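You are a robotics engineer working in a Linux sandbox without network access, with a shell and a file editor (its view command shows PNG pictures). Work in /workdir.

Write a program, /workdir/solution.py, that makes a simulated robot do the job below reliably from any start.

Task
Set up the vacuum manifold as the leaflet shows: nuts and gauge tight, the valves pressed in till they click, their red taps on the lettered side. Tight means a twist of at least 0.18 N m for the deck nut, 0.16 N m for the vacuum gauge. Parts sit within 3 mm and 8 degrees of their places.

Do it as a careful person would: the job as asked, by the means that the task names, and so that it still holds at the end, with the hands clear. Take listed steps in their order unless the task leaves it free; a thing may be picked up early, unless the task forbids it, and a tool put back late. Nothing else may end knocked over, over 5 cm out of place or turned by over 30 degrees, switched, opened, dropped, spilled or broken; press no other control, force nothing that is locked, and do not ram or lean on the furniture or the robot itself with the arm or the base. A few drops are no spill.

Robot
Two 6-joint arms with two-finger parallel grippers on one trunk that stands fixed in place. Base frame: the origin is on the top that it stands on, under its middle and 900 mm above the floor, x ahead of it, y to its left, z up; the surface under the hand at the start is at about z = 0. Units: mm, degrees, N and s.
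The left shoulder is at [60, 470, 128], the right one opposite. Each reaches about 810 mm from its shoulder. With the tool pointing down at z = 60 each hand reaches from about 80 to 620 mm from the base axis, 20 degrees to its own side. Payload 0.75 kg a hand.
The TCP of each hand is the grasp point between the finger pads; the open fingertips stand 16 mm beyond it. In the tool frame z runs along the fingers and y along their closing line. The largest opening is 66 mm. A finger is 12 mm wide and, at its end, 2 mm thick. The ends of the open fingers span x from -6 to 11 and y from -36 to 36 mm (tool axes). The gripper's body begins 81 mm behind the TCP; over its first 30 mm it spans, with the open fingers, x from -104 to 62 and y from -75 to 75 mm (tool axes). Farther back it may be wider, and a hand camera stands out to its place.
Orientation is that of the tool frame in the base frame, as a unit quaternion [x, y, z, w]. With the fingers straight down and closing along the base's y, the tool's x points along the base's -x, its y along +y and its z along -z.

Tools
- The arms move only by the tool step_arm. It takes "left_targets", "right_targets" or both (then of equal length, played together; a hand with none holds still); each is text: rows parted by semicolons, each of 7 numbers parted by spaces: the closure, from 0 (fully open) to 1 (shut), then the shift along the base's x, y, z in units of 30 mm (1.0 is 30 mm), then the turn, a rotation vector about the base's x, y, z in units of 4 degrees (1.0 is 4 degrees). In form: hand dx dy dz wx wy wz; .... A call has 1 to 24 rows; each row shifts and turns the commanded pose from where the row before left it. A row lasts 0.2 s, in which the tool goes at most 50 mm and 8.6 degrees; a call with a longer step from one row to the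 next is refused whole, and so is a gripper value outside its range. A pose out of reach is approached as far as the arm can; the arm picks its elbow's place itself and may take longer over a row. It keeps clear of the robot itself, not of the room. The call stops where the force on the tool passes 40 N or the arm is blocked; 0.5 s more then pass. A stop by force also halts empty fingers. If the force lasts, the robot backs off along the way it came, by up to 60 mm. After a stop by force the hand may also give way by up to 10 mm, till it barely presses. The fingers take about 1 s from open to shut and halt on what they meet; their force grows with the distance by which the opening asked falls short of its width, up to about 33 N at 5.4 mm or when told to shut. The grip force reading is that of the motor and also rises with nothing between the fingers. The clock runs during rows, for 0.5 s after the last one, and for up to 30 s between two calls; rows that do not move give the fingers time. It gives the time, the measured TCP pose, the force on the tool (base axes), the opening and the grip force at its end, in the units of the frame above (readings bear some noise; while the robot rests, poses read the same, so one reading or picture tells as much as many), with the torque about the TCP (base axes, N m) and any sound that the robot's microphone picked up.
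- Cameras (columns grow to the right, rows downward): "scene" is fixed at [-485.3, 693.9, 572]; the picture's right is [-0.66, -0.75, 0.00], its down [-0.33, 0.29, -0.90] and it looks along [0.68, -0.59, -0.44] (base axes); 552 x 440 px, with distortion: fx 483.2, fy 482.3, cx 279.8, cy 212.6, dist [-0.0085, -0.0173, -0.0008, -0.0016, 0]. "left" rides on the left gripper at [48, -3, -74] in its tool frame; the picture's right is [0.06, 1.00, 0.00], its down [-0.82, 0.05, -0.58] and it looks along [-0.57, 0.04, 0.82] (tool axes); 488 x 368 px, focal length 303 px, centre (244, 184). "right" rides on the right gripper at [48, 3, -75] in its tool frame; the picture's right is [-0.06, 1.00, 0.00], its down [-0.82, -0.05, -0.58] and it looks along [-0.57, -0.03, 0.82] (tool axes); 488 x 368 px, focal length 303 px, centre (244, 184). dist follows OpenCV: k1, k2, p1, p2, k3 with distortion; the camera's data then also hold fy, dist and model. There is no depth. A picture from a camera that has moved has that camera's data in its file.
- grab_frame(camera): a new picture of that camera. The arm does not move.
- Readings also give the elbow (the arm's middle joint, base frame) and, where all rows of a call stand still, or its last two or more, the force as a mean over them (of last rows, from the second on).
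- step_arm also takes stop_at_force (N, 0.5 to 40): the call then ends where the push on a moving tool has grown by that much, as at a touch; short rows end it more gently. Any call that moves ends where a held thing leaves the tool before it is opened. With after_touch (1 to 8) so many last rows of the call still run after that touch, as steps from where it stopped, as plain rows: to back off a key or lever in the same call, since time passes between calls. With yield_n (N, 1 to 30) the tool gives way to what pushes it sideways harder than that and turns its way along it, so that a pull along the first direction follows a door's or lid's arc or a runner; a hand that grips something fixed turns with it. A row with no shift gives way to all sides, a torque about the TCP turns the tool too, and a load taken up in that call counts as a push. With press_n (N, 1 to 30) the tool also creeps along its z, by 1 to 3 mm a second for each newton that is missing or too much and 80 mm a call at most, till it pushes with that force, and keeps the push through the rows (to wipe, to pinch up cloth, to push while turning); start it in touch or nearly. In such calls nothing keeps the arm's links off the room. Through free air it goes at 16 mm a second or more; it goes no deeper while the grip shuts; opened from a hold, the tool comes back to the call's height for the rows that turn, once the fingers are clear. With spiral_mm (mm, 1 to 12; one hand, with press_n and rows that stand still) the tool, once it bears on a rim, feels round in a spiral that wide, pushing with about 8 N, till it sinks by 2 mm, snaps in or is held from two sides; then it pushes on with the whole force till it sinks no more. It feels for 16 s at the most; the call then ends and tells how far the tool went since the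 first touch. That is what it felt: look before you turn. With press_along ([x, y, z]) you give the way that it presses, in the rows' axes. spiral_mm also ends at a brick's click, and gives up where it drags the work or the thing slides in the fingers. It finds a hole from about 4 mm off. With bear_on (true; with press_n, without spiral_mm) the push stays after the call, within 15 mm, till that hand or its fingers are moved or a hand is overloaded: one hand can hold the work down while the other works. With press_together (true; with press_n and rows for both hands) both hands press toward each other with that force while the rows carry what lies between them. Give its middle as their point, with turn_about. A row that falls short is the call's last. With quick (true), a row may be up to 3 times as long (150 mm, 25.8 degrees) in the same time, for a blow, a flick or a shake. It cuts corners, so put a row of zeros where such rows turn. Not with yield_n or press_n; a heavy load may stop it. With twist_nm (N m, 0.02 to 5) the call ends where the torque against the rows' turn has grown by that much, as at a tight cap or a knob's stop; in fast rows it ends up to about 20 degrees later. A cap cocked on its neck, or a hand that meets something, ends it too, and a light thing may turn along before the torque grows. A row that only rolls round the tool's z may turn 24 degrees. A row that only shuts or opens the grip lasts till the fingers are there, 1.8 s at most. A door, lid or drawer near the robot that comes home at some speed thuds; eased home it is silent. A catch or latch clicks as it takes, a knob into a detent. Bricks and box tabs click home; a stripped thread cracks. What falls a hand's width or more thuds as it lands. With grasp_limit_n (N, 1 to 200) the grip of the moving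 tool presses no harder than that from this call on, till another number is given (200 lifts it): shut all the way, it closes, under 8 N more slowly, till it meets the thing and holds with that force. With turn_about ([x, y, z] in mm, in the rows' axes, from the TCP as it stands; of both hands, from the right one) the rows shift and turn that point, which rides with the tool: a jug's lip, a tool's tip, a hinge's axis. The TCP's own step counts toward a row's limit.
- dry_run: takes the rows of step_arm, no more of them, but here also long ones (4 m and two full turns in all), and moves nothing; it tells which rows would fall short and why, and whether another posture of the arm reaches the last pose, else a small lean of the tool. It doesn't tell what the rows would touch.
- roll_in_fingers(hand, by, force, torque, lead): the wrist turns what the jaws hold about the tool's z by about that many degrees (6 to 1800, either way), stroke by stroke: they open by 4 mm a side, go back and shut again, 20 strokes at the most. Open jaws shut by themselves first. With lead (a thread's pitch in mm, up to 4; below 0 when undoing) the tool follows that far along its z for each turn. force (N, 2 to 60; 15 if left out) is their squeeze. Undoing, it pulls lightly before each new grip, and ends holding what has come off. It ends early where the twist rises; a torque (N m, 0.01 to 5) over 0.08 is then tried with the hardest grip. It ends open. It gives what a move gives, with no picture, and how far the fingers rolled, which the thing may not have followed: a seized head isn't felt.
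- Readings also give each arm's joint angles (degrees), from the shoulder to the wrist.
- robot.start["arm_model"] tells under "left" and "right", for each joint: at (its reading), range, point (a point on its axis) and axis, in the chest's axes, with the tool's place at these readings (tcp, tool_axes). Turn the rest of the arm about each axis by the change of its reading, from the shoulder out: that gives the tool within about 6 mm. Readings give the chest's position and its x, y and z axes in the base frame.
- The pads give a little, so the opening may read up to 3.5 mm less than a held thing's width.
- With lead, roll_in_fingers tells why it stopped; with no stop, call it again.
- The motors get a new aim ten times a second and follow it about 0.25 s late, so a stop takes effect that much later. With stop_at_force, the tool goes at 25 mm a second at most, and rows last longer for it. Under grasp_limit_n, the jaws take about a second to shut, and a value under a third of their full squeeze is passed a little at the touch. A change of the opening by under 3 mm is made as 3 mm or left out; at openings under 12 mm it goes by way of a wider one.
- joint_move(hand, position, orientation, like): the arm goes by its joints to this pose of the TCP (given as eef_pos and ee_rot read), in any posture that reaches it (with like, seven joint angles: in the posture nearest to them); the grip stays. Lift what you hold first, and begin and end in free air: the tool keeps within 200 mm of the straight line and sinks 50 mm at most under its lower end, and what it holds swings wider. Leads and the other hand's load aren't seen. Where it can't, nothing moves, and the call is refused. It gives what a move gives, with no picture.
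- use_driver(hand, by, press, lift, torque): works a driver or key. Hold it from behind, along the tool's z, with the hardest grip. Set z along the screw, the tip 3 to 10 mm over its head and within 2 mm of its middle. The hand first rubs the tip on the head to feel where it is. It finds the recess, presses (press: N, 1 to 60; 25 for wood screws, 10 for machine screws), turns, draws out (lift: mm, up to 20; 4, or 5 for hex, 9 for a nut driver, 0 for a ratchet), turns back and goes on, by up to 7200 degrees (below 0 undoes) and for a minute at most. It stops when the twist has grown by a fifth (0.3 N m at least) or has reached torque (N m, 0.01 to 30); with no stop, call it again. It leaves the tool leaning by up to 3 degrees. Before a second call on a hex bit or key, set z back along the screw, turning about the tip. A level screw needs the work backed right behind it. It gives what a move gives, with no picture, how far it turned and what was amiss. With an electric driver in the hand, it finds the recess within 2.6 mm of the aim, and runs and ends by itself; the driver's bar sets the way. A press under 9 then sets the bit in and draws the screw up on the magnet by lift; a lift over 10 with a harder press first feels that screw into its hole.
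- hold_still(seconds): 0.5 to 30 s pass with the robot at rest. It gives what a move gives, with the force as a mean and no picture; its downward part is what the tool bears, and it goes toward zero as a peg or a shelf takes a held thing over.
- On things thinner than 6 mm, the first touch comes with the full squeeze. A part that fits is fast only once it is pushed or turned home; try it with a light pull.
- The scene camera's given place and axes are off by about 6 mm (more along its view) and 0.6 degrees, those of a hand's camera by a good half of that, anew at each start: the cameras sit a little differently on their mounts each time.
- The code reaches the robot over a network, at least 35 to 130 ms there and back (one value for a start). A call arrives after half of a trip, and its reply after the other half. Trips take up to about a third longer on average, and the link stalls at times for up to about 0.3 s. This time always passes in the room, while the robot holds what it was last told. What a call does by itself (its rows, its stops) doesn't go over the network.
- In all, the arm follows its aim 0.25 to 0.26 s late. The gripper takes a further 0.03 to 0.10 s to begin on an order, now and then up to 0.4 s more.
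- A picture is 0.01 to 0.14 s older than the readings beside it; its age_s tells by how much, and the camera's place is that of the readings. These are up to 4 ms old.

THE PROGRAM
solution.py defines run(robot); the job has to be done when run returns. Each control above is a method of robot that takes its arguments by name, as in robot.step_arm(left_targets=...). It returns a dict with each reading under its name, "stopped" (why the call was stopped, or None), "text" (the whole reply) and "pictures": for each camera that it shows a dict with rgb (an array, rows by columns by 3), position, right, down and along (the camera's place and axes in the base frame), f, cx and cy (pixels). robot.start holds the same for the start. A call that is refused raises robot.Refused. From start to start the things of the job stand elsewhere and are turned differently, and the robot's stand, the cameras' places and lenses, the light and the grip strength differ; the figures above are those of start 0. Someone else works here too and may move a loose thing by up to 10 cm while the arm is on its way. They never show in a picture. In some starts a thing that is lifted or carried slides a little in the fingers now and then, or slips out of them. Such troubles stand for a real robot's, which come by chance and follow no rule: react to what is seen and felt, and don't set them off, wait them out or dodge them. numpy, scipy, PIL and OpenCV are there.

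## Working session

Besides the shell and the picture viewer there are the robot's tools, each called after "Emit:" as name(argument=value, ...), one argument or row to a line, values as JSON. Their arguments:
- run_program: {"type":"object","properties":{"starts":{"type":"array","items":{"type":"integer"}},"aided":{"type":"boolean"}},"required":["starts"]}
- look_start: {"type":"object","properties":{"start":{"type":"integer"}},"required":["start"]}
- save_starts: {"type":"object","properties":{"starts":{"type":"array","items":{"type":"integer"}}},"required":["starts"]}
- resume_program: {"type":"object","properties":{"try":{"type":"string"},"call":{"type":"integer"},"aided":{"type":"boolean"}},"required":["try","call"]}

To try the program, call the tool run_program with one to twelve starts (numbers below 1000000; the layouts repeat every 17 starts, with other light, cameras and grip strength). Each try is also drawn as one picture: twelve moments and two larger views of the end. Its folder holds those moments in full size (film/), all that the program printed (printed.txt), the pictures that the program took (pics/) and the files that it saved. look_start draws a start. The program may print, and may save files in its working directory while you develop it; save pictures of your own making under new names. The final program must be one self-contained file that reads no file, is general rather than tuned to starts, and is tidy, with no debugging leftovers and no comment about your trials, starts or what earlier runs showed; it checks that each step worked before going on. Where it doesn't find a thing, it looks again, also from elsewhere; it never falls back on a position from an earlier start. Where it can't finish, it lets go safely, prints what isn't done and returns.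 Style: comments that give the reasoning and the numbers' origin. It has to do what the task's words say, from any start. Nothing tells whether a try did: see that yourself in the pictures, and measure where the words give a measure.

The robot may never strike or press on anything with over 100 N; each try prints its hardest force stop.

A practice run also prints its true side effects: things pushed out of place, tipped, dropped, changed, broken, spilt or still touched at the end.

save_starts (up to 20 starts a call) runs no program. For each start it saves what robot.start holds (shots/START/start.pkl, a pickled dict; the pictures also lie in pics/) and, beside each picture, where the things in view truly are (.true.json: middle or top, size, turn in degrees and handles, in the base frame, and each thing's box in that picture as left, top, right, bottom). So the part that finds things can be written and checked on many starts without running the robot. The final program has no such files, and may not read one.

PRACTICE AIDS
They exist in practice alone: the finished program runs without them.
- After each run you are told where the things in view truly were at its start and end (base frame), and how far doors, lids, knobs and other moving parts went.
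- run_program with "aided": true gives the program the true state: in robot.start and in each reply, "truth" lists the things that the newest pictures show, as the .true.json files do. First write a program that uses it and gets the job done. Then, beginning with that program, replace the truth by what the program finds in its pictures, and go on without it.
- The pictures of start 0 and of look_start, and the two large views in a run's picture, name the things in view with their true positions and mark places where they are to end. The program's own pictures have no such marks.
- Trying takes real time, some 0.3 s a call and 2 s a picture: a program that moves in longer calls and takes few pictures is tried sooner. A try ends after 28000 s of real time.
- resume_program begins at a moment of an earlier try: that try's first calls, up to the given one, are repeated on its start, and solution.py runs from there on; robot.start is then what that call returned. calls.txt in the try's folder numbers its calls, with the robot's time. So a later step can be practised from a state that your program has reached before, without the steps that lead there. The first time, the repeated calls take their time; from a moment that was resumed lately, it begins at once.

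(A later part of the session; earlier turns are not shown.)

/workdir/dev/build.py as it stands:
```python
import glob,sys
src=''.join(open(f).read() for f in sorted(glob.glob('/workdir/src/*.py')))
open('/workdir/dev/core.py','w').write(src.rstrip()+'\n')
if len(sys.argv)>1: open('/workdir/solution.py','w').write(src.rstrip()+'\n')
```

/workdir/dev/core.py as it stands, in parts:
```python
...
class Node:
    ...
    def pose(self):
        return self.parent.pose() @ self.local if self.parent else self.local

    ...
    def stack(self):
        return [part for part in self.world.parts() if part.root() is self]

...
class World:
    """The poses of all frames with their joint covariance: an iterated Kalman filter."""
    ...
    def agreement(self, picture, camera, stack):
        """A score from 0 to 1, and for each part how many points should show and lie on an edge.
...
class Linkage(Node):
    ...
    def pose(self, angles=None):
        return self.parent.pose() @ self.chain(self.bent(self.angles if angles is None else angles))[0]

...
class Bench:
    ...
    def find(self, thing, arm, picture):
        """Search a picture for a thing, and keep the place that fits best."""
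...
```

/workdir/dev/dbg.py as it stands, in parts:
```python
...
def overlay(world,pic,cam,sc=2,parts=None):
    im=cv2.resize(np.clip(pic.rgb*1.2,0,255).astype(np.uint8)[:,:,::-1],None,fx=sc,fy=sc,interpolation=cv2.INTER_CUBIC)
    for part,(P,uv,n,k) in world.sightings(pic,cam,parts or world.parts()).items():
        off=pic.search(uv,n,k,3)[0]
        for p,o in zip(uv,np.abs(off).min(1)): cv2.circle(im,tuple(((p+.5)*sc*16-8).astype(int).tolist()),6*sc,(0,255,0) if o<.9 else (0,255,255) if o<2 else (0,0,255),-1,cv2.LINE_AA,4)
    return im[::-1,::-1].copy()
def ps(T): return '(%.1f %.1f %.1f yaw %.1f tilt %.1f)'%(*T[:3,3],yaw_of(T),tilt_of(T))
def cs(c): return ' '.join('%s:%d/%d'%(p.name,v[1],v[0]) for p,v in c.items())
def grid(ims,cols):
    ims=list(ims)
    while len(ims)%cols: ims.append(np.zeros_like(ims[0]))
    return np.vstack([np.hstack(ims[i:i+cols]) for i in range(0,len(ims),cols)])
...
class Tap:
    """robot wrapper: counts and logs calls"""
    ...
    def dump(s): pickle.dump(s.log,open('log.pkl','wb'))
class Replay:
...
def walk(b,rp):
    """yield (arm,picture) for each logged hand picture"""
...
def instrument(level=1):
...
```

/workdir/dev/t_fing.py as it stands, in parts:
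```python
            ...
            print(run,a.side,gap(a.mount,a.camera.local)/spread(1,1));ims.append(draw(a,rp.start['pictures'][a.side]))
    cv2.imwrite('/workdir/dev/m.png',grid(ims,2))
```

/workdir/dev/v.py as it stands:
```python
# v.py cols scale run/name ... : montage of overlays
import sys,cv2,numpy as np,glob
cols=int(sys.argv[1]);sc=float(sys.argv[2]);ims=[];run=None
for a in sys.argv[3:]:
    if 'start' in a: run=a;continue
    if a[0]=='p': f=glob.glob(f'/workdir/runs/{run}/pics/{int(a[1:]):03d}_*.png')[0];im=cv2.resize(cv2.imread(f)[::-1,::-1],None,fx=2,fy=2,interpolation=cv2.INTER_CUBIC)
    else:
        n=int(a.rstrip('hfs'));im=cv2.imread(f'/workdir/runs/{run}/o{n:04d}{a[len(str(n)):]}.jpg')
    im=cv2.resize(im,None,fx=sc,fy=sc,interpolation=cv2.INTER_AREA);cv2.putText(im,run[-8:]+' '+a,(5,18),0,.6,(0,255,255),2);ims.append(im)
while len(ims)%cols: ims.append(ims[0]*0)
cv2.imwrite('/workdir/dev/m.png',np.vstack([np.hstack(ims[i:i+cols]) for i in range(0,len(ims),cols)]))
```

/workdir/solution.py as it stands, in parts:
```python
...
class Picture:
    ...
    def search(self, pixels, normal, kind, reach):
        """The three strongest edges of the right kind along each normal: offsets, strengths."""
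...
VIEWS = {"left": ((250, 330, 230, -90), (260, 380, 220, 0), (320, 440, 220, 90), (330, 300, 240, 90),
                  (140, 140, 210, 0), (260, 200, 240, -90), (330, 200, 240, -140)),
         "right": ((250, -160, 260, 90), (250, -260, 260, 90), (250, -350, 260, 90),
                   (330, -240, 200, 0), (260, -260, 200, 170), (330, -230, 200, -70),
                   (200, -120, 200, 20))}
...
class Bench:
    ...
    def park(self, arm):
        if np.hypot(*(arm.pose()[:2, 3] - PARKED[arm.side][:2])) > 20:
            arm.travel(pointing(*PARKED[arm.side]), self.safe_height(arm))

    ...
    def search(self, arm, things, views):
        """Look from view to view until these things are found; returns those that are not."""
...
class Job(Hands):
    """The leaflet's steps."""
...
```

```bash
cd /workdir; sed -n 1,250p src/b_shapes.py
```

```text
# ---------------------------------------------------------------------------- the parts' edges

# How the colour changes across an edge: the weights of red, green and blue that are larger on
# the inner side.  ANY takes either sign; NONE marks an edge that does not show.
ANY, DARK, BLUE, WARM, RED, GREEN, NONE = range(7)
TINT = np.array([[1 / 3] * 3, [-1 / 3] * 3, [-.6, 0, .6], [.6, 0, -.6],
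                 [.6, -.6, 0], [-.4, .8, -.4], [0, 0, 0]], np.float32)


class Shape:
    """Points on a part's edges, and boxes and drums for what it hides.

    A row holds the point, the edge's direction, the normals of its two faces, the outward
    direction, the colour change as an outline and as a fold, and the edge's number.
    """

    def __init__(self):
        self.rows = np.zeros((0, 18))
        self.tubes, self.boxes, self.drums = [], [], []
        self.bulk = []                        # boxes to keep off, where one round it all is too coarse

    def add(self, points, along, face1, face2, outward, rim, fold):
        vectors = [np.broadcast_to(v, points.shape) for v in (along, face1, face2, outward)]
        marks = np.tile([rim, fold, len(self.rows)], (len(points), 1))
        self.rows = np.vstack([self.rows, np.hstack([points, *vectors, marks])])

    def line(self, start, end, face1, face2, rim=ANY, fold=ANY, step=2.0):
        start, end = np.array(start, float), np.array(end, float)
        length = np.linalg.norm(end - start)
        count = max(2, round(length / step))
        points = start + (np.arange(count)[:, None] + .5) / count * (end - start)
        self.add(points, (end - start) / length, face1, face2, np.add(face1, face2), rim, fold)

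    def box(self, low, high, rim=ANY, fold=ANY, solid=True, upright=True, foot=True, step=2.0):
        corners, axes = np.array([low, high], float), np.eye(3)
        for axis in range(3 if upright else 2):
            i, j = [k for k in range(3) if k != axis]
            for side_i in (0, 1):
                for side_j in (0, 1) if foot or axis == 2 else (1,):
                    ends = corners.copy()
                    ends[:, i], ends[:, j] = corners[side_i, i], corners[side_j, j]
                    self.line(*ends, axes[i] * (2 * side_i - 1), axes[j] * (2 * side_j - 1),
                              rim, fold, step)
        if solid:
            self.boxes.append(corners)

    def hollow(self, x, half_length, half_width, z):
        """The upper edge of a rectangular recess."""
        for side in (-1, 1):
            dx, dy = side * half_length, side * half_width
            self.line((x - half_length, dy, z), (x + half_length, dy, z), UP, (0, -side, 0))
            self.line((x + dx, -half_width, z), (x + dx, half_width, z), UP, (-side, 0, 0))

    def ring(self, radius, z, rim=ANY, fold=ANY, face=1, x=0.0):
        """The upper (face 1) or lower (face -1) rim of a cylinder, or a flat circle (face 0)."""
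        angle = np.linspace(0, 2 * np.pi, int(np.clip(6 * radius, 16, 90)), endpoint=False)
        out = np.c_[np.cos(angle), np.sin(angle), 0 * angle]
        faces = (UP * face, out, out + UP * face, rim, fold) if face else (UP, UP, out, rim, rim)
        self.add((x, 0, z) + radius * out, np.cross(UP, out), *faces)

    def tube(self, radius, low, high, kind=ANY, x=0.0):
        self.tubes.append((x, radius, low, high, kind))
        self.drums.append((x, radius, low, high))

    def edges(self, eye):
        """All rows, with the outlines of the cylinders as they show from this place."""
        rows = [self.rows]
        for number, (x, radius, low, high, kind) in enumerate(self.tubes):
            toward = np.r_[eye[0] - x, eye[1], 0]
            distance = max(np.linalg.norm(toward), radius * 1.01)
            toward /= distance
            for side in (-1, 1):
                out = rotation_of(UP * side * np.arccos(radius / distance)) @ toward
                heights = np.arange(low + .6, high, 1.2)
                block = np.tile(np.r_[(x, 0, 0) + radius * out, UP, toward, -toward, out,
                                      kind, kind, -1 - number], (len(heights), 1))
                block[:, 2] = heights
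                rows.append(block)
        return np.vstack(rows)

    def corners(self):
        """The corners of a box round it."""
        low, high = self.rows[:, :3].min(0) * (1, 1, 0), self.rows[:, :3].max(0)
        return np.array([low, high])

    def lying(self, tilt, roll=0):
        """Its pose on the bench when it has fallen over towards x."""
        rotation = rotation_of([0, tilt * DEG, 0]) @ rotation_of(UP * roll * DEG)
        return frame(rotation, -UP * (self.rows[:, :3] @ rotation[2]).min())

    def hides(self, points, eye):
        """Which points lie behind the solids; these are shrunk so as to spare their own edges."""
        ray = eye - points
        ray[np.abs(ray) < 1e-6] = 1e-6
        hidden = np.zeros(len(points), bool)
        for low, high in self.boxes:
            a, b = (low + .3 - points) / ray, (high - .3 - points) / ray
            enter, leave = np.minimum(a, b).max(1), np.maximum(a, b).min(1)
            hidden |= (leave > np.maximum(enter, 0)) & (enter < 1)
        for x, radius, low, high in self.drums:
            offset = points[:, :2] - (x, 0)
            square, mixed = (ray[:, :2] ** 2).sum(1), (offset * ray[:, :2]).sum(1)
            root = mixed ** 2 - square * ((offset ** 2).sum(1) - (radius - .3) ** 2)
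            half = np.sqrt(np.maximum(root, 0))
            a, b = (low + .3 - points[:, 2]) / ray[:, 2], (high - .3 - points[:, 2]) / ray[:, 2]
            enter = np.maximum((-mixed - half) / square, np.minimum(a, b))
            leave = np.minimum((-mixed + half) / square, np.maximum(a, b))
            hidden |= (root > 0) & (leave > np.maximum(enter, 0)) & (enter < 1)
        return hidden


# The parts' sizes were measured in pictures.  Each origin is under the part's middle.
# The base's x runs towards the gauge post; its lettered side, opposite the barb, faces -y.
BODY_X, BODY_TOP, STUD_TOP = -30.0, 60.0, 84.0
POST_X, POST_TOP, BRASS_TOP = 142.6, 50.0, 61.0
STUDS = (-105.0, 105.0)                       # along the deck, from its middle
PORTS = (-60.0, -20.0, 20.0, 60.0)
RACK_HOLES = (-67.5, -22.5, 22.5, 67.5)
DECK_TOP, TROUGH_TOP, NUT_TOP, GAUGE_TOP = 12.0, 43.0, 15.0, 35.0
VALVE_TOP, COLUMN_TOP, FUNNEL_TOP = 41.0, 36.0, 58.0


def base_shape():
    shape = Shape()
    top = BODY_TOP - .4                       # what shows as the edge is the middle of a chamfer
    shape.box((-164.7, -49.5, 0), (164.7, 49.5, 9.5), upright=False, foot=False)
    shape.box((BODY_X - 119.9, -28.8, 9.5), (BODY_X + 119.9, 28.8, top), solid=False)
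    shape.hollow(BODY_X, 90.2, 24.2, top)
    for low, high in (((-120, -29), (120, -24.2)), ((-120, 24.2), (120, 29)),
                      ((-120, -29), (-90.2, 29)), ((90.2, -29), (120, 29))):
        shape.boxes.append(np.array([(*low, 0), (*high, top)]) + (BODY_X, 0, 0))
    for stud in STUDS:
        shape.tube(2.9, top, STUD_TOP - .5, x=BODY_X + stud)
        shape.ring(2.9, STUD_TOP - .5, fold=NONE, x=BODY_X + stud)
        shape.ring(2.9, top, face=-1, x=BODY_X + stud)
    shape.tube(3, POST_TOP, BRASS_TOP, WARM, POST_X)
    shape.ring(3, BRASS_TOP, WARM, NONE, x=POST_X)
    shape.ring(3, POST_TOP, WARM, face=-1, x=POST_X)
    for k in range(6):
        first, face, corner, next_face = (at(yaw=60 * k + 30 * i)[:3, 0] for i in (1, 2, 3, 4))
        first, corner = 12 * first + (POST_X, 0, 0), 12 * corner + (POST_X, 0, 0)
        shape.line(first + UP * POST_TOP, corner + UP * POST_TOP, UP, face)
        shape.line(corner + UP * 10, corner + UP * POST_TOP, face, next_face)
    shape.drums.append((POST_X, 10.4, 0, POST_TOP))
    shape.bulk = [((-165, -50, 0), (165, 50, 10)), ((-150, -29, 0), (90, 29, STUD_TOP)),
                  ((90, -12, 0), (155, 50, BRASS_TOP))]
    return shape


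def deck_shape():
    shape = Shape()
    top = DECK_TOP - .2
    shape.box((-120, -29, 0), (120, 29, top), BLUE)
    for port in PORTS:
        shape.ring(8.55, top, WARM, face=0, x=port)       # white is warmer than the deck's blue
        shape.ring(3.2, top, DARK, face=0, x=port)
    for stud in STUDS:
        shape.ring(3.4, top, DARK, face=0, x=stud)
    return shape


def trough_shape():
    shape = Shape()
    top = TROUGH_TOP - .2
    shape.box((-87.8, -22.1, 1), (87.8, 22.1, top), WARM)
    shape.hollow(0, 85.4, 19.7, top)
    for side in (-1, 1):
        shape.line((5.9 * side, -19.7, top), (5.9 * side, 19.7, top), UP, (side, 0, 0))
    return shape


def rack_shape(half_width):
    shape = Shape()
    shape.box((-89.7, -half_width, 0), (89.7, half_width, 18), foot=False)
    return shape


def nut_shape():
    shape = Shape()
    shape.ring(13, NUT_TOP - .1, DARK)
    shape.ring(3.2, NUT_TOP, DARK, face=0)
    shape.ring(13, 2.2, DARK, face=-1)
    shape.tube(13, 2.2, NUT_TOP, DARK)
    return shape


def gauge_shape():
    shape = Shape()
    shape.ring(1.5, GAUGE_TOP, DARK, face=0)
    shape.ring(19.6, GAUGE_TOP, face=0)
    shape.ring(20.85, GAUGE_TOP - .1, fold=NONE)
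    shape.ring(22, 33.55, rim=NONE)
    shape.ring(22, 17.9, face=-1)
    shape.tube(22, 17.9, 33.55)
    shape.tube(7.3, 0, 17.9, WARM)
    shape.ring(7.3, 0, WARM, face=-1)
    return shape


def valve_shape():
    """The tap is on its -y side."""
    shape = Shape()
    shape.ring(6.85, VALVE_TOP, face=0)
    shape.ring(4.8, VALVE_TOP, face=0)
    shape.ring(3.1, VALVE_TOP - 1.65, DARK, face=0)
    shape.tube(6.85, 10, VALVE_TOP - 1.65)
    shape.box((-8.8, -12.65, 17.2), (8.8, -10, 19.8), RED, NONE, step=1)
    return shape


def column_shape():
    shape = Shape()
    shape.ring(7.5, COLUMN_TOP, BLUE)
    shape.ring(5.8, COLUMN_TOP, DARK, face=0)
    shape.ring(4.3, COLUMN_TOP - 1.5, DARK, face=0)
    shape.tube(6.3, 10, COLUMN_TOP - 3)
    shape.ring(6.3, 10, face=-1)
    shape.drums.append((0, 7.5, COLUMN_TOP - 3, COLUMN_TOP - 1.5))
    return shape


def funnel_shape():
    shape = Shape()
    shape.ring(11.55, FUNNEL_TOP)
    shape.ring(9.65, FUNNEL_TOP, face=0)
    shape.ring(11.55, 53, GREEN, GREEN, face=-1)
    shape.tube(11.55, 25, 53)
    shape.drums += [(0, 11.55, 53, FUNNEL_TOP - 1.5), (0, 9, 20, 25)]
    return shape


def finger_outline(opening, side):
    """A finger's outline as its camera sees it, in the tool frame, from the base of its far edge
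    round the tip to its knuckle; fitted to pictures at several openings."""
    corners = np.array([(-25.4, 6.3, -45), (-2.56, -.1, 17), (7.3, .1, 17.5), (7.3, 1, 17.5),
                        (14.8, 17.5, -20), (17.4, 23.2, -33), (17.4, 120, -33)])
    return (corners + (0, opening / 2, 0)) * (1, side, 1)


def finger_shape(opening):
    shape = Shape()
    for side in (-1, 1):
        outline = finger_outline(opening, side)
        for k, out in ((0, -side), (1, -side), (3, side)):
            along = outline[k + 1] - outline[k]
            shape.add(np.linspace(outline[k], outline[k + 1], 32)[1:-1], along / np.linalg.norm(along),
                      -UP, -UP, (0, out, 0), DARK, DARK)
    return shape
```

```bash
cd /workdir; python dev/build.py; cat > dev/surv.py <<'E'
import sys; sys.path.insert(0,'/workdir/dev')
from dbg import *
def run(robot):
    sys.stdout=open('log.txt','w',buffering=1)
    instrument();t=Tap(robot);b=Job(t)
    try:
        for arm, things in ((b.left, [b.base, b.deck, b.rack]),(b.right, [b.trough, b.funnel_rack, b.gauge, *b.nuts])):
            print('left over',[x.name for x in b.search(arm, things, VIEWS[arm.side])]);b.park(arm)
    finally: t.dump()
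E
cp dev/surv.py solution.py
```

```text
(no output)
```

Emit:
run_program(
  starts=[68],
)

```text
start 68: the program ran to its end; ended at 77 s after 27 calls; force stops 0; side effects: none; picture: runs/049_start68/film.png
truly, at the start (base frame, mm): manifold base middle [272.0, 159.0, 42.0], turned -104.0 degrees; waste trough middle [259.0, -90.0, 22.0], turned 28.0 degrees; manifold deck middle [290.0, 379.0, 6.0], turned -1.0 degrees; spin column middle [211.0, 528.0, 26.0], turned -97.0 degrees; column funnel middle [152.0, -205.0, 34.0], turned -92.0 degrees; spin column middle [256.0, 522.0, 26.0], turned -97.0 degrees; spin column middle [300.0, 517.0, 26.0], turned -97.0 degrees; column funnel middle [242.0, -207.0, 34.0], turned -92.0 degrees; spin column middle [345.0, 512.0, 26.0], turned -97.0 degrees; column funnel middle [287.0, -209.0, 34.0], turned -92.0 degrees; deck nut middle [95.0, -242.0, 8.0], turned -82.0 degrees; deck nut middle [226.0, -322.0, 8.0], turned -101.0 degrees; vacuum gauge middle [342.0, -308.0, 18.0], turned -58.0 degrees; luer valve middle [203.0, 483.0, 29.0], turned -97.0 degrees; luer valve middle [247.0, 478.0, 29.0], turned -97.0 degrees; luer valve middle [292.0, 473.0, 29.0], turned -97.0 degrees
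truly, at the end (base frame, mm): manifold base middle [272.0, 159.0, 42.0], turned -104.0 degrees; waste trough middle [259.0, -90.0, 22.0], turned 28.0 degrees; manifold deck middle [290.0, 379.0, 6.0], turned -1.0 degrees; spin column middle [211.0, 528.0, 26.0], turned -97.0 degrees; column funnel middle [152.0, -205.0, 34.0], turned -92.0 degrees; spin column middle [256.0, 522.0, 26.0], turned -97.0 degrees; column funnel middle [197.0, -206.0, 34.0], turned -92.0 degrees; spin column middle [300.0, 517.0, 26.0], turned -97.0 degrees; column funnel middle [242.0, -207.0, 34.0], turned -92.0 degrees; spin column middle [345.0, 512.0, 26.0], turned -97.0 degrees; column funnel middle [287.0, -209.0, 34.0], turned -92.0 degrees; deck nut middle [95.0, -242.0, 8.0], turned -82.0 degrees; deck nut middle [226.0, -322.0, 8.0], turned -101.0 degrees; vacuum gauge middle [342.0, -308.0, 18.0], turned -58.0 degrees; luer valve middle [203.0, 483.0, 29.0], turned -97.0 degrees; luer valve middle [247.0, 478.0, 29.0], turned -97.0 degrees
```

```bash
cd /workdir; cp dev/solution48.py solution.py; cat runs/049_start68/log.txt
```

```text
3 t5 l look 
3 t5 l find manifold base (286.8 218.1 0.0 yaw 75.7 tilt 0.0)
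3 t5 l find deck NO
3 t5 l find valve rack NO
5 t17 l look 
5 t17 l find deck NO
5 t17 l find valve rack (278.7 497.9 -0.0 yaw -7.2 tilt 0.0)
7 t24 l look vrack:0.90/747
7 t24 l find deck NO
9 t27 l look vrack:0.89/630
9 t27 l find deck NO
11 t33 l look base:0.77/590
11 t33 l find deck NO
13 t38 l look base:0.82/554
13 t38 l find deck NO
15 t42 l look base:0.79/626
15 t42 l find deck NO
left over ['deck']
20 t55 r look 
20 t55 r find waste trough (261.3 -95.5 0.0 yaw 25.3 tilt 0.0)
20 t55 r find funnel rack NO
20 t55 r find gauge NO
20 t55 r find nut 1 NO
20 t55 r find nut 2 NO
22 t62 r look base:0.66/440 trough:0.88/418
22 t62 r find funnel rack (222.1 -208.2 0.0 yaw -2.1 tilt 0.0)
22 t62 r find gauge NO
22 t62 r find nut 1 (97.9 -242.2 -0.0 yaw -0.0 tilt 0.0)
22 t62 r find nut 2 NO
24 t68 r look frack:0.85/433 trough:0.84/370 base:0.75/283
24 t68 r find gauge NO
24 t68 r find nut 2 (228.6 -322.8 -0.0 yaw 0.0 tilt 0.0)
26 t74 r look frack:1.00/62 trough:0.94/48
26 t74 r find gauge (344.5 -310.3 -0.0 yaw 1.0 tilt 0.0)
left over []
```

```bash
cd /workdir; export OMP_NUM_THREADS=1 OPENBLAS_NUM_THREADS=1; cat > dev/t_flip.py <<'E'
import sys; sys.path.insert(0,'/workdir/dev')
from dbg import *
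rp=Replay('/workdir/runs/049_start68/log.pkl');b=Job(rp)
arm,pic=next(walk(b,rp))
f0=World.match;ims=[]
def match(w,pic,cam,stack,*a,**k):
    p0=stack[0].pose();r=f0(w,pic,cam,stack,*a,**k)
    sc,c=w.agreement(pic,cam,stack)
    print(ps(p0),'->',ps(stack[0].pose()),cs(c),'%.2f'%sc,r is not None)
    if r: ims.append(overlay(w,pic,cam))
    return r
World.match=match
b.find(b.base,arm,pic)
cv2.imwrite('/workdir/dev/m.png',grid(ims[:4],2))
E
python dev/t_flip.py
```

```text
(0.0 0.0 0.0 yaw 0.0 tilt 0.0) -> (0.0 0.0 0.0 yaw 0.0 tilt 0.0) manifold base:2/251 0.01 False
(270.0 180.6 0.0 yaw -105.0 tilt 0.0) -> (270.0 180.6 0.0 yaw -105.0 tilt 0.0) manifold base:299/963 0.27 False
(285.5 238.5 0.0 yaw 75.0 tilt 0.0) -> (286.8 218.1 0.0 yaw 75.7 tilt 0.0) manifold base:616/709 0.81 True
(274.0 196.6 0.0 yaw -105.0 tilt 0.0) -> (274.0 196.6 0.0 yaw -105.0 tilt 0.0) manifold base:318/946 0.25 False
(289.5 254.5 0.0 yaw 75.0 tilt 0.0) -> (289.5 254.5 0.0 yaw 75.0 tilt 0.0) manifold base:298/812 0.28 False
(288.0 246.6 0.0 yaw 75.0 tilt 0.0) -> (290.3 235.9 -0.0 yaw 74.8 tilt 0.0) manifold base:527/705 0.61 True
(272.5 188.6 0.0 yaw -105.0 tilt 0.0) -> (272.5 188.6 0.0 yaw -105.0 tilt 0.0) manifold base:233/936 0.22 False
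(280.0 218.6 0.0 yaw -107.5 tilt 0.0) -> (280.0 218.6 0.0 yaw -107.5 tilt 0.0) manifold base:239/770 0.23 False
(298.0 275.8 0.0 yaw 72.5 tilt 0.0) -> (298.0 275.8 0.0 yaw 72.5 tilt 0.0) manifold base:209/657 0.22 False
```

View /workdir/dev/m.png

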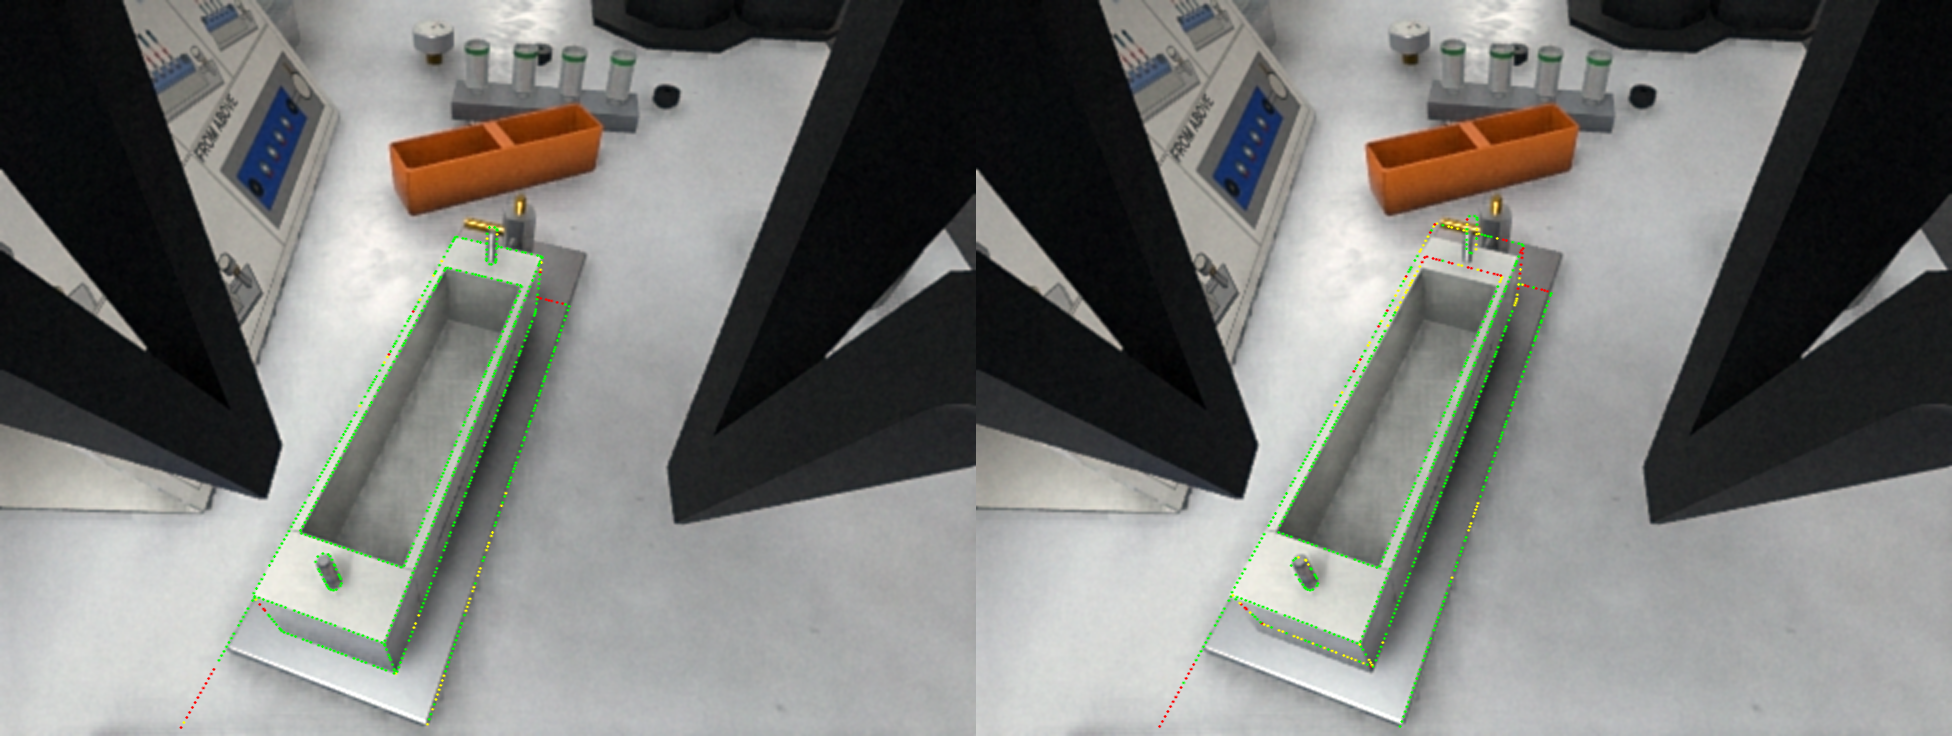

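```bash
cd /workdir; cat src/g_hands.py
```

```text
# ---------------------------------------------------------------------------- handling things

PADS = at(2.4, 0, 8)                          # the middle of the grip, in the tool frame
SETTLED = spread(.05, (.4, .4, .5))           # the push fits have some play
SHIFTED = spread((1, .4, 1), (1, 3, 2))       # between flat pads a part mainly rocks and slides
WATCH = pointing(185, 0, 160, 180, 20)        # a hand that looks along the base, 70 mm off the other


class Hands(Bench):
    """Picking up, setting down and fitting."""

    def see_hold(self, arm):
        """Look how the part sits in the fingers now; returns the picture and whether it showed."""
        part, picture = arm.held, arm.photo()
        for scale in (1, 2):
            part.loosen(SHIFTED * scale, inv(part.local) @ PADS)
            if self.world.match(picture, arm.camera, part.stack()):
                return picture, True
        return picture, False

    def check_hold(self, arm):
        picture, shown = self.see_hold(arm)
        if not shown:
            raise Trouble(f"the {arm.held.name} does not show in the fingers")
        return picture

    def pick(self, arm, part):
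        hold, empty = part.hold, 0
        if arm.held is part:
            return
        if not part.root().known:
            self.relocate(part.root(), arm)
        for _ in range(6):
            choice = self.best_grip(arm, part, part.pose(), part.stack() or [part])[1]
            if choice is None:
                raise Trouble(f"the {part.name} is out of the {arm.side} arm's reach")
            grip = grip_pose(hold, *choice)
            self.failed_grips[part, choice] += 1               # until it has worked
            arm.travel(part.pose() @ grip @ STAND_OFF, self.safe_height(arm))
            arm.set_opening(hold.opening, grasp_limit_n=hold.force)
            if not self.in_place(arm, part.root()):
                continue
            arm.move(at(z=20) @ part.pose() @ grip @ at(z=-12))
            if not self.in_place(arm, part.root()):
                continue
            if arm.approach(at(z=9) @ part.pose() @ grip):
                if arm.glide(part.pose() @ grip, stop_at_force=12):
                    arm.relax()
                arm.set_opening(0)
            if abs(arm.opening - hold.width) < 3:
                if part.root() is not self.base:
                    part.source = part.pose()
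                part.hand_to(arm.tool, spread(.8, .5))
                part.local[1, 3] -= (part.local @ grip @ PADS)[1, 3]      # the pads centre it
                arm.held = part
                return self.failed_grips.clear()
            empty += arm.opening < .6 * hold.width
            arm.set_opening(hold.opening)
            arm.move(at(z=50) @ arm.pose(), step=15)
            if empty > 1:
                part.lose()
                break
        raise Trouble(f"cannot get hold of the {part.name}")

    def lift(self, arm, height=40):
        arm.move(at(z=height) @ arm.pose(), step=12)
        self.check_hold(arm)

    def release(self, arm, parent):
        """Open the fingers, and draw them off upwards."""
        part, arm.held = arm.held, None
        part.in_hand = part.local
        part.hand_to(parent, spread(1, 2))
        arm.set_opening(min(part.hold.width + 13, part.hold.opening))
        arm.move(at(z=45) @ arm.pose(), step=12)

    def check_empty(self, arm, part):
        """A light part can cling to a finger.  Shutting the fingers tells, and takes hold again."""
        arm.set_opening(0)
        if abs(arm.opening - part.hold.width) < 3:
            arm.held = part.put(arm.tool, part.in_hand, spread(2, 4))
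            raise Trouble(f"the {part.name} has clung to the fingers")

    def lower(self, arm, place, force):
        """Sink until the held part bears on something; returns its height over this place.

        The joints' friction can pass for a touch, so it goes on as long as it gets any lower.
        """
        part, height = arm.held, np.inf
        for _ in range(4):
            below = at(z=-9) @ place @ inv(part.local)
            if height < np.inf:
                below = at(z=-9 - height) @ arm.pose()
            arm.glide(below, stop_at_force=force)
            height, before = gap(place, part.pose())[2], height
            if height < 2.5 or height > before - 1:
                break
        return height

    def set_down(self, arm, spot):
        """Carry the held thing to a spot on the bench; just over the bench if that way is free."""
        thing = arm.held
        self.lift(arm, 10)
        above = at(z=10) @ spot @ inv(thing.local)
        way = gap(arm.pose(), above)
        points = arm.outline()
        if min(self.clearance(apply(frame(None, share * way[:3]) @ arm.pose(), points), [])
               for share in np.linspace(0, 1, 12)) > 10 + np.linalg.norm(way[3:]) * 150:
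            arm.move(above, step=15)
        else:
            arm.travel(above, self.safe_height(arm))
        self.check_hold(arm)
        self.lower(arm, spot, 6)
        self.release(arm, None)
        if tilt_of(spot) < 1:
            thing.put(None, on_bench(thing.pose()), NUDGED)
        self.in_place(arm, thing)

    def put_back(self, arm):
        """Return the held part to where it came from, by feel alone."""
        part = arm.held
        arm.travel(at(z=20) @ part.source @ inv(part.local), self.safe_height(arm))
        self.lower(arm, part.source, 6)
        self.release(arm, None)

    def relay_spot(self, giver, taker):
        """A free spot where one hand can set down what it holds, and this or the other can work."""
        thing = giver.held
        stack, hand, offers = thing.stack(), hand_points(thing.hold.opening), []
        # The giver should face the middle; a long thing is to lie across the arms' way.
        yaw, middle = yaw_of(thing.pose()), 70 if giver is self.right else -70
        yaw -= wrap(heading(giver.pose()) - middle) if thing.hold.yaws is ROUND else wrap(yaw, 180)
        for x, y in product(range(130, 340, 20), range(-370, 400, 10)):
            spot = at(x, y, 0, yaw)
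            if tilt_of(thing.source) > 40:    # a lying part points its top at the taker
                turn = bearing(taker.links.shoulder - (x, y, 0)) - bearing(thing.source[:, 2])
                spot = at(x, y, thing.source[2, 3], turn) @ frame(thing.source[:3, :3])
            room = min(self.clearance(apply(spot, thing.shape.rows[::4, :3]), stack),
                       self.clearance(apply(spot @ inv(thing.local), hand), stack))
            far = max(np.hypot(*(arm.links.shoulder[:2] - (x, y))) for arm in (giver, taker))
            if room > 5:
                offers.append((abs(far - 400) - 2 * min(room, 35) - min(x, 170) + 300 * (room < 12), spot))
        best, most, reached = None, -10, 0
        for _, spot in sorted(offers, key=lambda offer: offer[0]):
            if all(giver.posture_for(at(z=z) @ spot @ inv(thing.local)) is not None for z in (0, 60)):
                merit = min(self.best_grip(taker, part, spot @ inv(thing.pose()) @ part.pose(), stack)[0]
                            for part in stack[1:] or stack)
                best, most = (spot, merit) if merit > most else (best, most)
                reached += 1
            if most > 10 or best is not None and reached > 50:
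                break
        if best is None:
            raise Trouble(f"there is no free spot to pass the {thing.name} to the {taker.side} hand")
        return best

    def pass_on(self, giver, taker, thing):
        """Move a thing to where the taker can take it, or take from it."""
        self.park(self.other(giver))
        self.pick(giver, thing)
        self.homes.setdefault(thing, on_bench(thing.source))
        self.set_down(giver, self.relay_spot(giver, taker))

    def take(self, arm, part):
        """Get a part into this hand, with the other's help if it is too far off."""
        other = self.other(arm)
        for _ in range(3):
            if arm.held is not part:
                if not part.root().known:
                    self.relocate(part.root(), self.left if part.pose()[1, 3] > 0 else self.right)
                if other.held or self.best_grip(arm, part, part.pose(), part.root().stack())[1] is None:
                    self.pass_on(other, arm, part.root())
                self.park(other)
                self.pick(arm, part)
                self.lift(arm)
            if tilt_of(part.local) < 60:
                return
            self.pass_on(arm, arm, part)      # it lay so that it could only be taken from above
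        raise Trouble(f"the {part.name} lies too awkwardly")

    def turn_in_seat(self, arm, goal):
        """How to turn the held part so as to suit the camera, as far as its symmetry allows."""
        part, seat = arm.held, goal.support.pose() @ goal.seat
        turn = yaw_of(goal.support.root().pose()) + goal.facing - heading(seat @ inv(part.local))
        if part.hold.yaws is not ROUND:
            return turn - wrap(turn, 360 / len(part.hold.yaws))
        if tilt_of(part.local) < 30:
            return turn
        body = hand_points(part.hold.opening)

        def merit(turn):
            """A hand that leans far needs room and reach above all."""
            tool = seat @ at(yaw=turn) @ inv(part.local)
            postures = [arm.posture_for(at(z=z) @ tool) for z in (0, 80)]
            if any(angles is None for angles in postures):
                return -np.inf
            return min(self.clearance(apply(tool, body[body[:, 2] < -40]), [part]), 25) - abs(postures[0][5]) / 20

        return max(ROUND, key=merit)

    def fit(self, arm, goal):
        """Put the held part into its seat."""
        part, support, root, depth = arm.held, goal.support, goal.support.root(), goal.depth
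        seat = part.seats[support] = goal.seat @ at(yaw=self.turn_in_seat(arm, goal))

        def place():
            """Upright, whatever the lean of the part below."""
            pose = support.pose() @ seat
            return at(z=pose[2, 3]) @ on_bench(pose)

        def tool(height, shift=(0, 0), tilt=0):
            axes, (x, y, z) = root.pose()[:3, :3], place()[:3, 3]
            moved = frame(rotation_of(axes[:, 1] * tilt * DEG), (x, y, z) + axes @ (*shift, height))
            return moved @ at(-x, -y, -z) @ place() @ inv(part.local)

        def sight(picture):
            if goal.bulky:
                return root in self.look(eye, part)[1]
            return root in self.world.update(picture, arm.camera, root, part)

        def poise(target, mark):
            """The fits leave about a millimetre.  Each approach misses by chance, so take a good one."""
            target = frame(None, bias) @ target
            for _ in range(4):
                arm.approach(target, mark, 7)
                if np.linalg.norm(apply(arm.pose() - target, mark)[:2]) < .75:
                    break

        def straight_in():
            poise(tool(depth + 1.5), part.local[:3, 3])
            return self.lower(arm, frame(None, bias) @ place(), 6)

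        def end_first():
            """Tilted, the watched end dips in with 4 mm to spare, and its wall then guides the other.

            The slant is steep enough for all joints to slide on as they do; the walls rub a little.
            """
            poise(tool(depth + 7.5, (-3, 0), 4), apply(inv(tool(0)) @ root.pose() @ goal.seat, (88, 0, 0)))
            if arm.glide(frame(None, bias) @ tool(depth - 9, (3.5, 0), 4), stop_at_force=14):
                return self.lower(arm, place(), 14)
            return depth

        eye = self.other(arm) if goal.bulky else arm
        bias, sighted = np.zeros(3), False
        for attempt in range(10):
            if not sighted:
                self.park(self.other(arm))
                arm.travel(tool(depth + 45, goal.aside), self.safe_height(arm))
                self.check_hold(arm)
                if goal.bulky:
                    eye.travel(root.pose() @ WATCH, self.safe_height(eye))
                if not self.in_place(eye, root):
                    continue
            arm.move(tool(depth + 20))
            sighted = sight(self.check_hold(arm))
            if (end_first if goal.bulky else straight_in)() < goal.rest:
                sight(self.see_hold(arm)[0])  # the fingers may have slid down the part instead
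                if gap(place(), part.pose())[2] < goal.rest:
                    return
            # It bears on a rim.  Aim half a millimetre to the other side first, and then all round.
            bias = apply(at(yaw=137 * attempt), gap(part.pose(), place())[:3] * (1, 1, 0))
            bias *= .5 / np.linalg.norm(bias)
            arm.move(at(z=12) @ arm.pose(), step=6)
            root.loosen(NUDGED / 3)
        raise Trouble(f"the {part.name} does not go into its place")

    def misfit(self, arm, goal):
        """Look how far a part that was let go is from its seat, in mm and degrees."""
        part = goal.part
        for attempt in range(3):
            if attempt == 1:
                self.check_empty(arm, part)
            if attempt:                       # a wider view, from farther back
                arm.set_opening(FULL_OPENING)
                arm.move(arm.raised(arm.pose() @ at(15), arm.pose()[2, 3] + 30))
            part.put(goal.support, goal.seat, LET_GO)
            self.base.loosen(NUDGED)
            for other in self.valves + self.columns + self.funnels:
                other.loosen(SETTLED)
            picture, fitted = self.look(arm, self.base, part)
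            if self.base not in fitted:
                self.find(self.base, arm, picture)
            elif self.world.match(picture, arm.camera, [part]):
                return gap(goal.seat, part.local) / spread(1, 1)
        part.lose()
        raise Trouble(f"the {part.name} does not show at its place")

    def screw(self, arm, part, seat, tips):
        """Run a nut or the gauge down its thread, stroke by stroke, and tighten it.

        Off the wrist's axis a gripped part would drag the base round, so each grip is aimed anew.
        """
        def grip():
            return pointing(*apply(self.base.pose() @ seat, UP * tips), heading(arm.pose())) @ at(-.5, 0, -17)

        def regrip(rolled, force):
            arm.set_opening(part.hold.opening)
            arm.roll(rolled - arm.rolled())
            part.loosen(spread((.05, .05, 1), .01))
            self.base.loosen(NUDGED)
            if not self.in_place(arm, self.base):
                raise Trouble("the base has moved")
            for _ in range(3):
                if np.abs(gap(arm.pose() @ at(z=15), grip() @ at(z=15)) / spread((1.3, 1.3, 3.5), 1.5)).max() < 1:
                    break
                arm.approach(grip(), aside=6)
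                arm.relax()
            arm.set_opening(0, grasp_limit_n=force)
            if arm.opening < .6 * part.hold.width:
                part.lose()
                raise Trouble(f"the {part.name} is not on its thread")

        for _ in range(14):
            regrip(-160, 18)
            # A stroke takes it 0.9 mm down.  The last ones are slow, as a stop comes 0.25 s late.
            if arm.roll(160 - arm.rolled(), 23 if gap(seat, part.local)[2] > 2.3 else 7, twist_nm=.12):
                part.local = at(z=-.9) @ part.local
                continue
            regrip(-100, 200)
            if not arm.roll(57, 2.5, twist_nm=.25):
                arm.set_opening(part.hold.opening)
                return arm.move(at(z=45) @ arm.pose(), step=12)
        raise Trouble(f"the {part.name} does not get tight")
```

```bash
cd /workdir; ls runs/*/log.pkl | wc -l; ls runs/*/log.pkl | sed 's/runs\///;s/\/log.pkl//' | tr '\n' ' '; cat runs/048_start76/printed.txt runs/048_start74/printed.txt; grep -l "hold NOT" runs/04*/log.txt | xargs grep -H "hold NOT" | cut -c1-150
```

```text
110
003_start0 004_start0 005_start0 008_start0 008_start1 008_start10 008_start11 008_start2 008_start3 008_start4 008_start5 008_start6 008_start7 008_start8 008_start9 009_start0 010_start0 011_start0 012_start0 013_start0 014_start0 015_start0 016_start0 017_start0 018_start0 019_start0 020_start0 021_start0 022_start0 023_start0 024_start0 025_start0 026_start0 027_start0 028_start0 029_start0 030_start0 031_start0 032_start0 033_start0 034_start0 035_start1 035_start2 035_start3 035_start4 035_start5 035_start6 036_start18 036_start20 036_start23 036_start24 036_start25 036_start26 036_start27 036_start28 036_start29 036_start31 036_start32 036_start33 037_start34 037_start35 037_start36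 037_start37 037_start38 037_start39 037_start40 037_start41 037_start42 037_start43 037_start44 037_start45 039_start36 041_start47 041_start48 041_start49 041_start50 041_start51 041_start52 041_start53 041_start54 041_start55 041_start56 041_start57 041_start58 042_start47 042_start49 042_start55 042_start58 043_start47 043_start49 043_start55 044_start56 045_start59 045_start60 045_start61 045_start62 045_start63 045_start64 045_start65 045_start66 046_start60 046_start61 046_start62 046_start63 046_start64 046_start66 047_start59 047_start60 047_start62 049_start68 nut 1: the nut 1 does not show in the fingers
nut 1: the nut 1 does not show in the fingers
nut 1: the nut 1 does not show in the fingers
column 2: the column 2 does not show in the fingers
The manifold is set up.
column 1: the column 1 does not show in the fingers
The manifold is set up.
runs/041_start47/log.txt:105 t190 l hold NOT waste trough:66/133 0.27 in tool [13.25  0.93 42.23] tilt 19.9 w 11.2
runs/041_start48/log.txt:150 t242 l hold NOT nut 1:40/95 0.34 in tool [ 0.71  0.47 21.53] tilt 1.2 w 24.8
runs/041_start49/log.txt:219 t321 l hold NOT nut 1:56/93 0.43 in tool [ 1.5   0.56 20.64] tilt 1.5 w 24.6
runs/041_start50/log.txt:131 t214 l hold NOT nut 1:42/93 0.36 in tool [ 0.45  0.25 20.02] tilt 1.5 w 24.4
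runs/041_start52/log.txt:124 t208 l hold NOT nut 1:47/93 0.42 in tool [ 0.27  0.26 21.65] tilt 1.7 w 24.4
runs/041_start58/log.txt:200 t306 l hold NOT nut 1:50/99 0.49 in tool [ 1.19  1.17 21.48] tilt 1.2 w 24.9
runs/043_start47/log.txt:46 t100 l hold NOT waste trough:36/144 0.07 in tool [14.61 -0.87 46.17] tilt 20.6 w 11.0
runs/045_start59/log.txt:150 t254 l hold NOT nut 1:52/95 0.55 in tool [ 2.07  0.28 22.03] tilt 1.2 w 24.8
runs/045_start62/log.txt:171 t270 l hold NOT nut 1:13/92 0.08 in tool [ 1.6   0.11 21.7 ] tilt 0.6 w 24.3
runs/045_start64/log.txt:164 t256 l hold NOT nut 1:28/93 0.24 in tool [ 1.   -0.02 21.31] tilt 0.9 w 24.4
runs/045_start65/log.txt:163 t256 l hold NOT nut 1:39/92 0.35 in tool [ 0.25  0.1  19.74] tilt 1.6 w 24.6
runs/045_start66/log.txt:430 t590 l hold NOT nut 1:48/93 0.42 in tool [-0.85 -0.02 19.38] tilt 2.1 w 24.5
runs/047_start62/log.txt:570 t1106 l hold NOT nut 1:51/96 0.50 in tool [ 3.04  0.   21.62] tilt 0.4 w 24.3
```

```bash
cd /workdir; python dev/v.py 3 .5 041_start48 150h 041_start50 131h 045_start62 171h 045_start64 164h 045_start65 163h 045_start66 430h; grep -B6 -A6 "hold NOT" runs/045_start62/log.txt | cut -c1-170; grep -B3 -A4 "hold NOT" runs/041_start48/log.txt | cut -c1-170
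```

```text
161 t260 l hold nut 1:73/93 0.84 in tool [ 1.35  0.09 21.89] tilt 1.0 w 24.6
162 t260 l look base:0.92/563 n1:0.84/93
164 t261 l hold nut 1:56/92 0.68 in tool [ 1.6   0.11 21.7 ] tilt 0.6 w 24.6
169 t268 l approach miss [ 0.16  0.41  0.79  0.09 -0.36  0.12]
170 t270 l stop_a=6 tips [265.1  219.11  81.51] F [-0.4 -1.3 -3.2] Tz 0.04 j6 -56 w 24.3 row 6: F  stops so far: 1, the hardest at 40 N
170 t270 l lower -> height -0.9 miss [-0.04 -0.52]
171 t270 l hold NOT nut 1:13/92 0.08 in tool [ 1.6   0.11 21.7 ] tilt 0.6 w 24.3
177 t278 l look base:0.87/288 vrack:0.83/192
182 t284 l approach miss [-0.39 -0.   -0.4  -0.16 -0.18 -0.2 ]
185 t290 l twist_=0.12 tips [258.7  220.76  78.59] F [-3.2  2.5  0.5] Tz 0.08 j6 159 w 24.6  stops so far: 1, the hardest at 40 N
188 t295 l look base:0.86/233 vrack:0.92/103
193 t302 l approach miss [-0.44 -0.55 -0.19 -0.22  0.13 -0.21]
196 t308 l twist_=0.12 tips [258.93 220.24  78.56] F [-3.2  1.7 -1.4] Tz 0.12 j6 160 w 24.8  stops so far: 1, the hardest at 40 N
148 t240 l approach miss [-0.01 -0.24  0.39 -0.48 -0.1   0.06]
149 t242 l stop_a=6 tips [271.21 225.94  80.59] F [-1.1 -0.5 -2.5] Tz 0.01 j6 -44 w 24.8 row 6: F  
149 t242 l lower -> height -1.5 miss [ 0.55 -0.32]
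150 t242 l hold NOT nut 1:40/95 0.34 in tool [ 0.71  0.47 21.53] tilt 1.2 w 24.8
156 t250 l look base:0.90/285 vrack:0.79/190
161 t257 l approach miss [ 0.07 -0.9   0.07 -0.17 -0.02  0.06]
164 t263 l twist_=0.12 tips [269.51 227.46  77.78] F [-1.1  1.9 -0.7] Tz 0.09 j6 159 w 25.1  
167 t267 l look base:0.83/273 vrack:0.77/144
```

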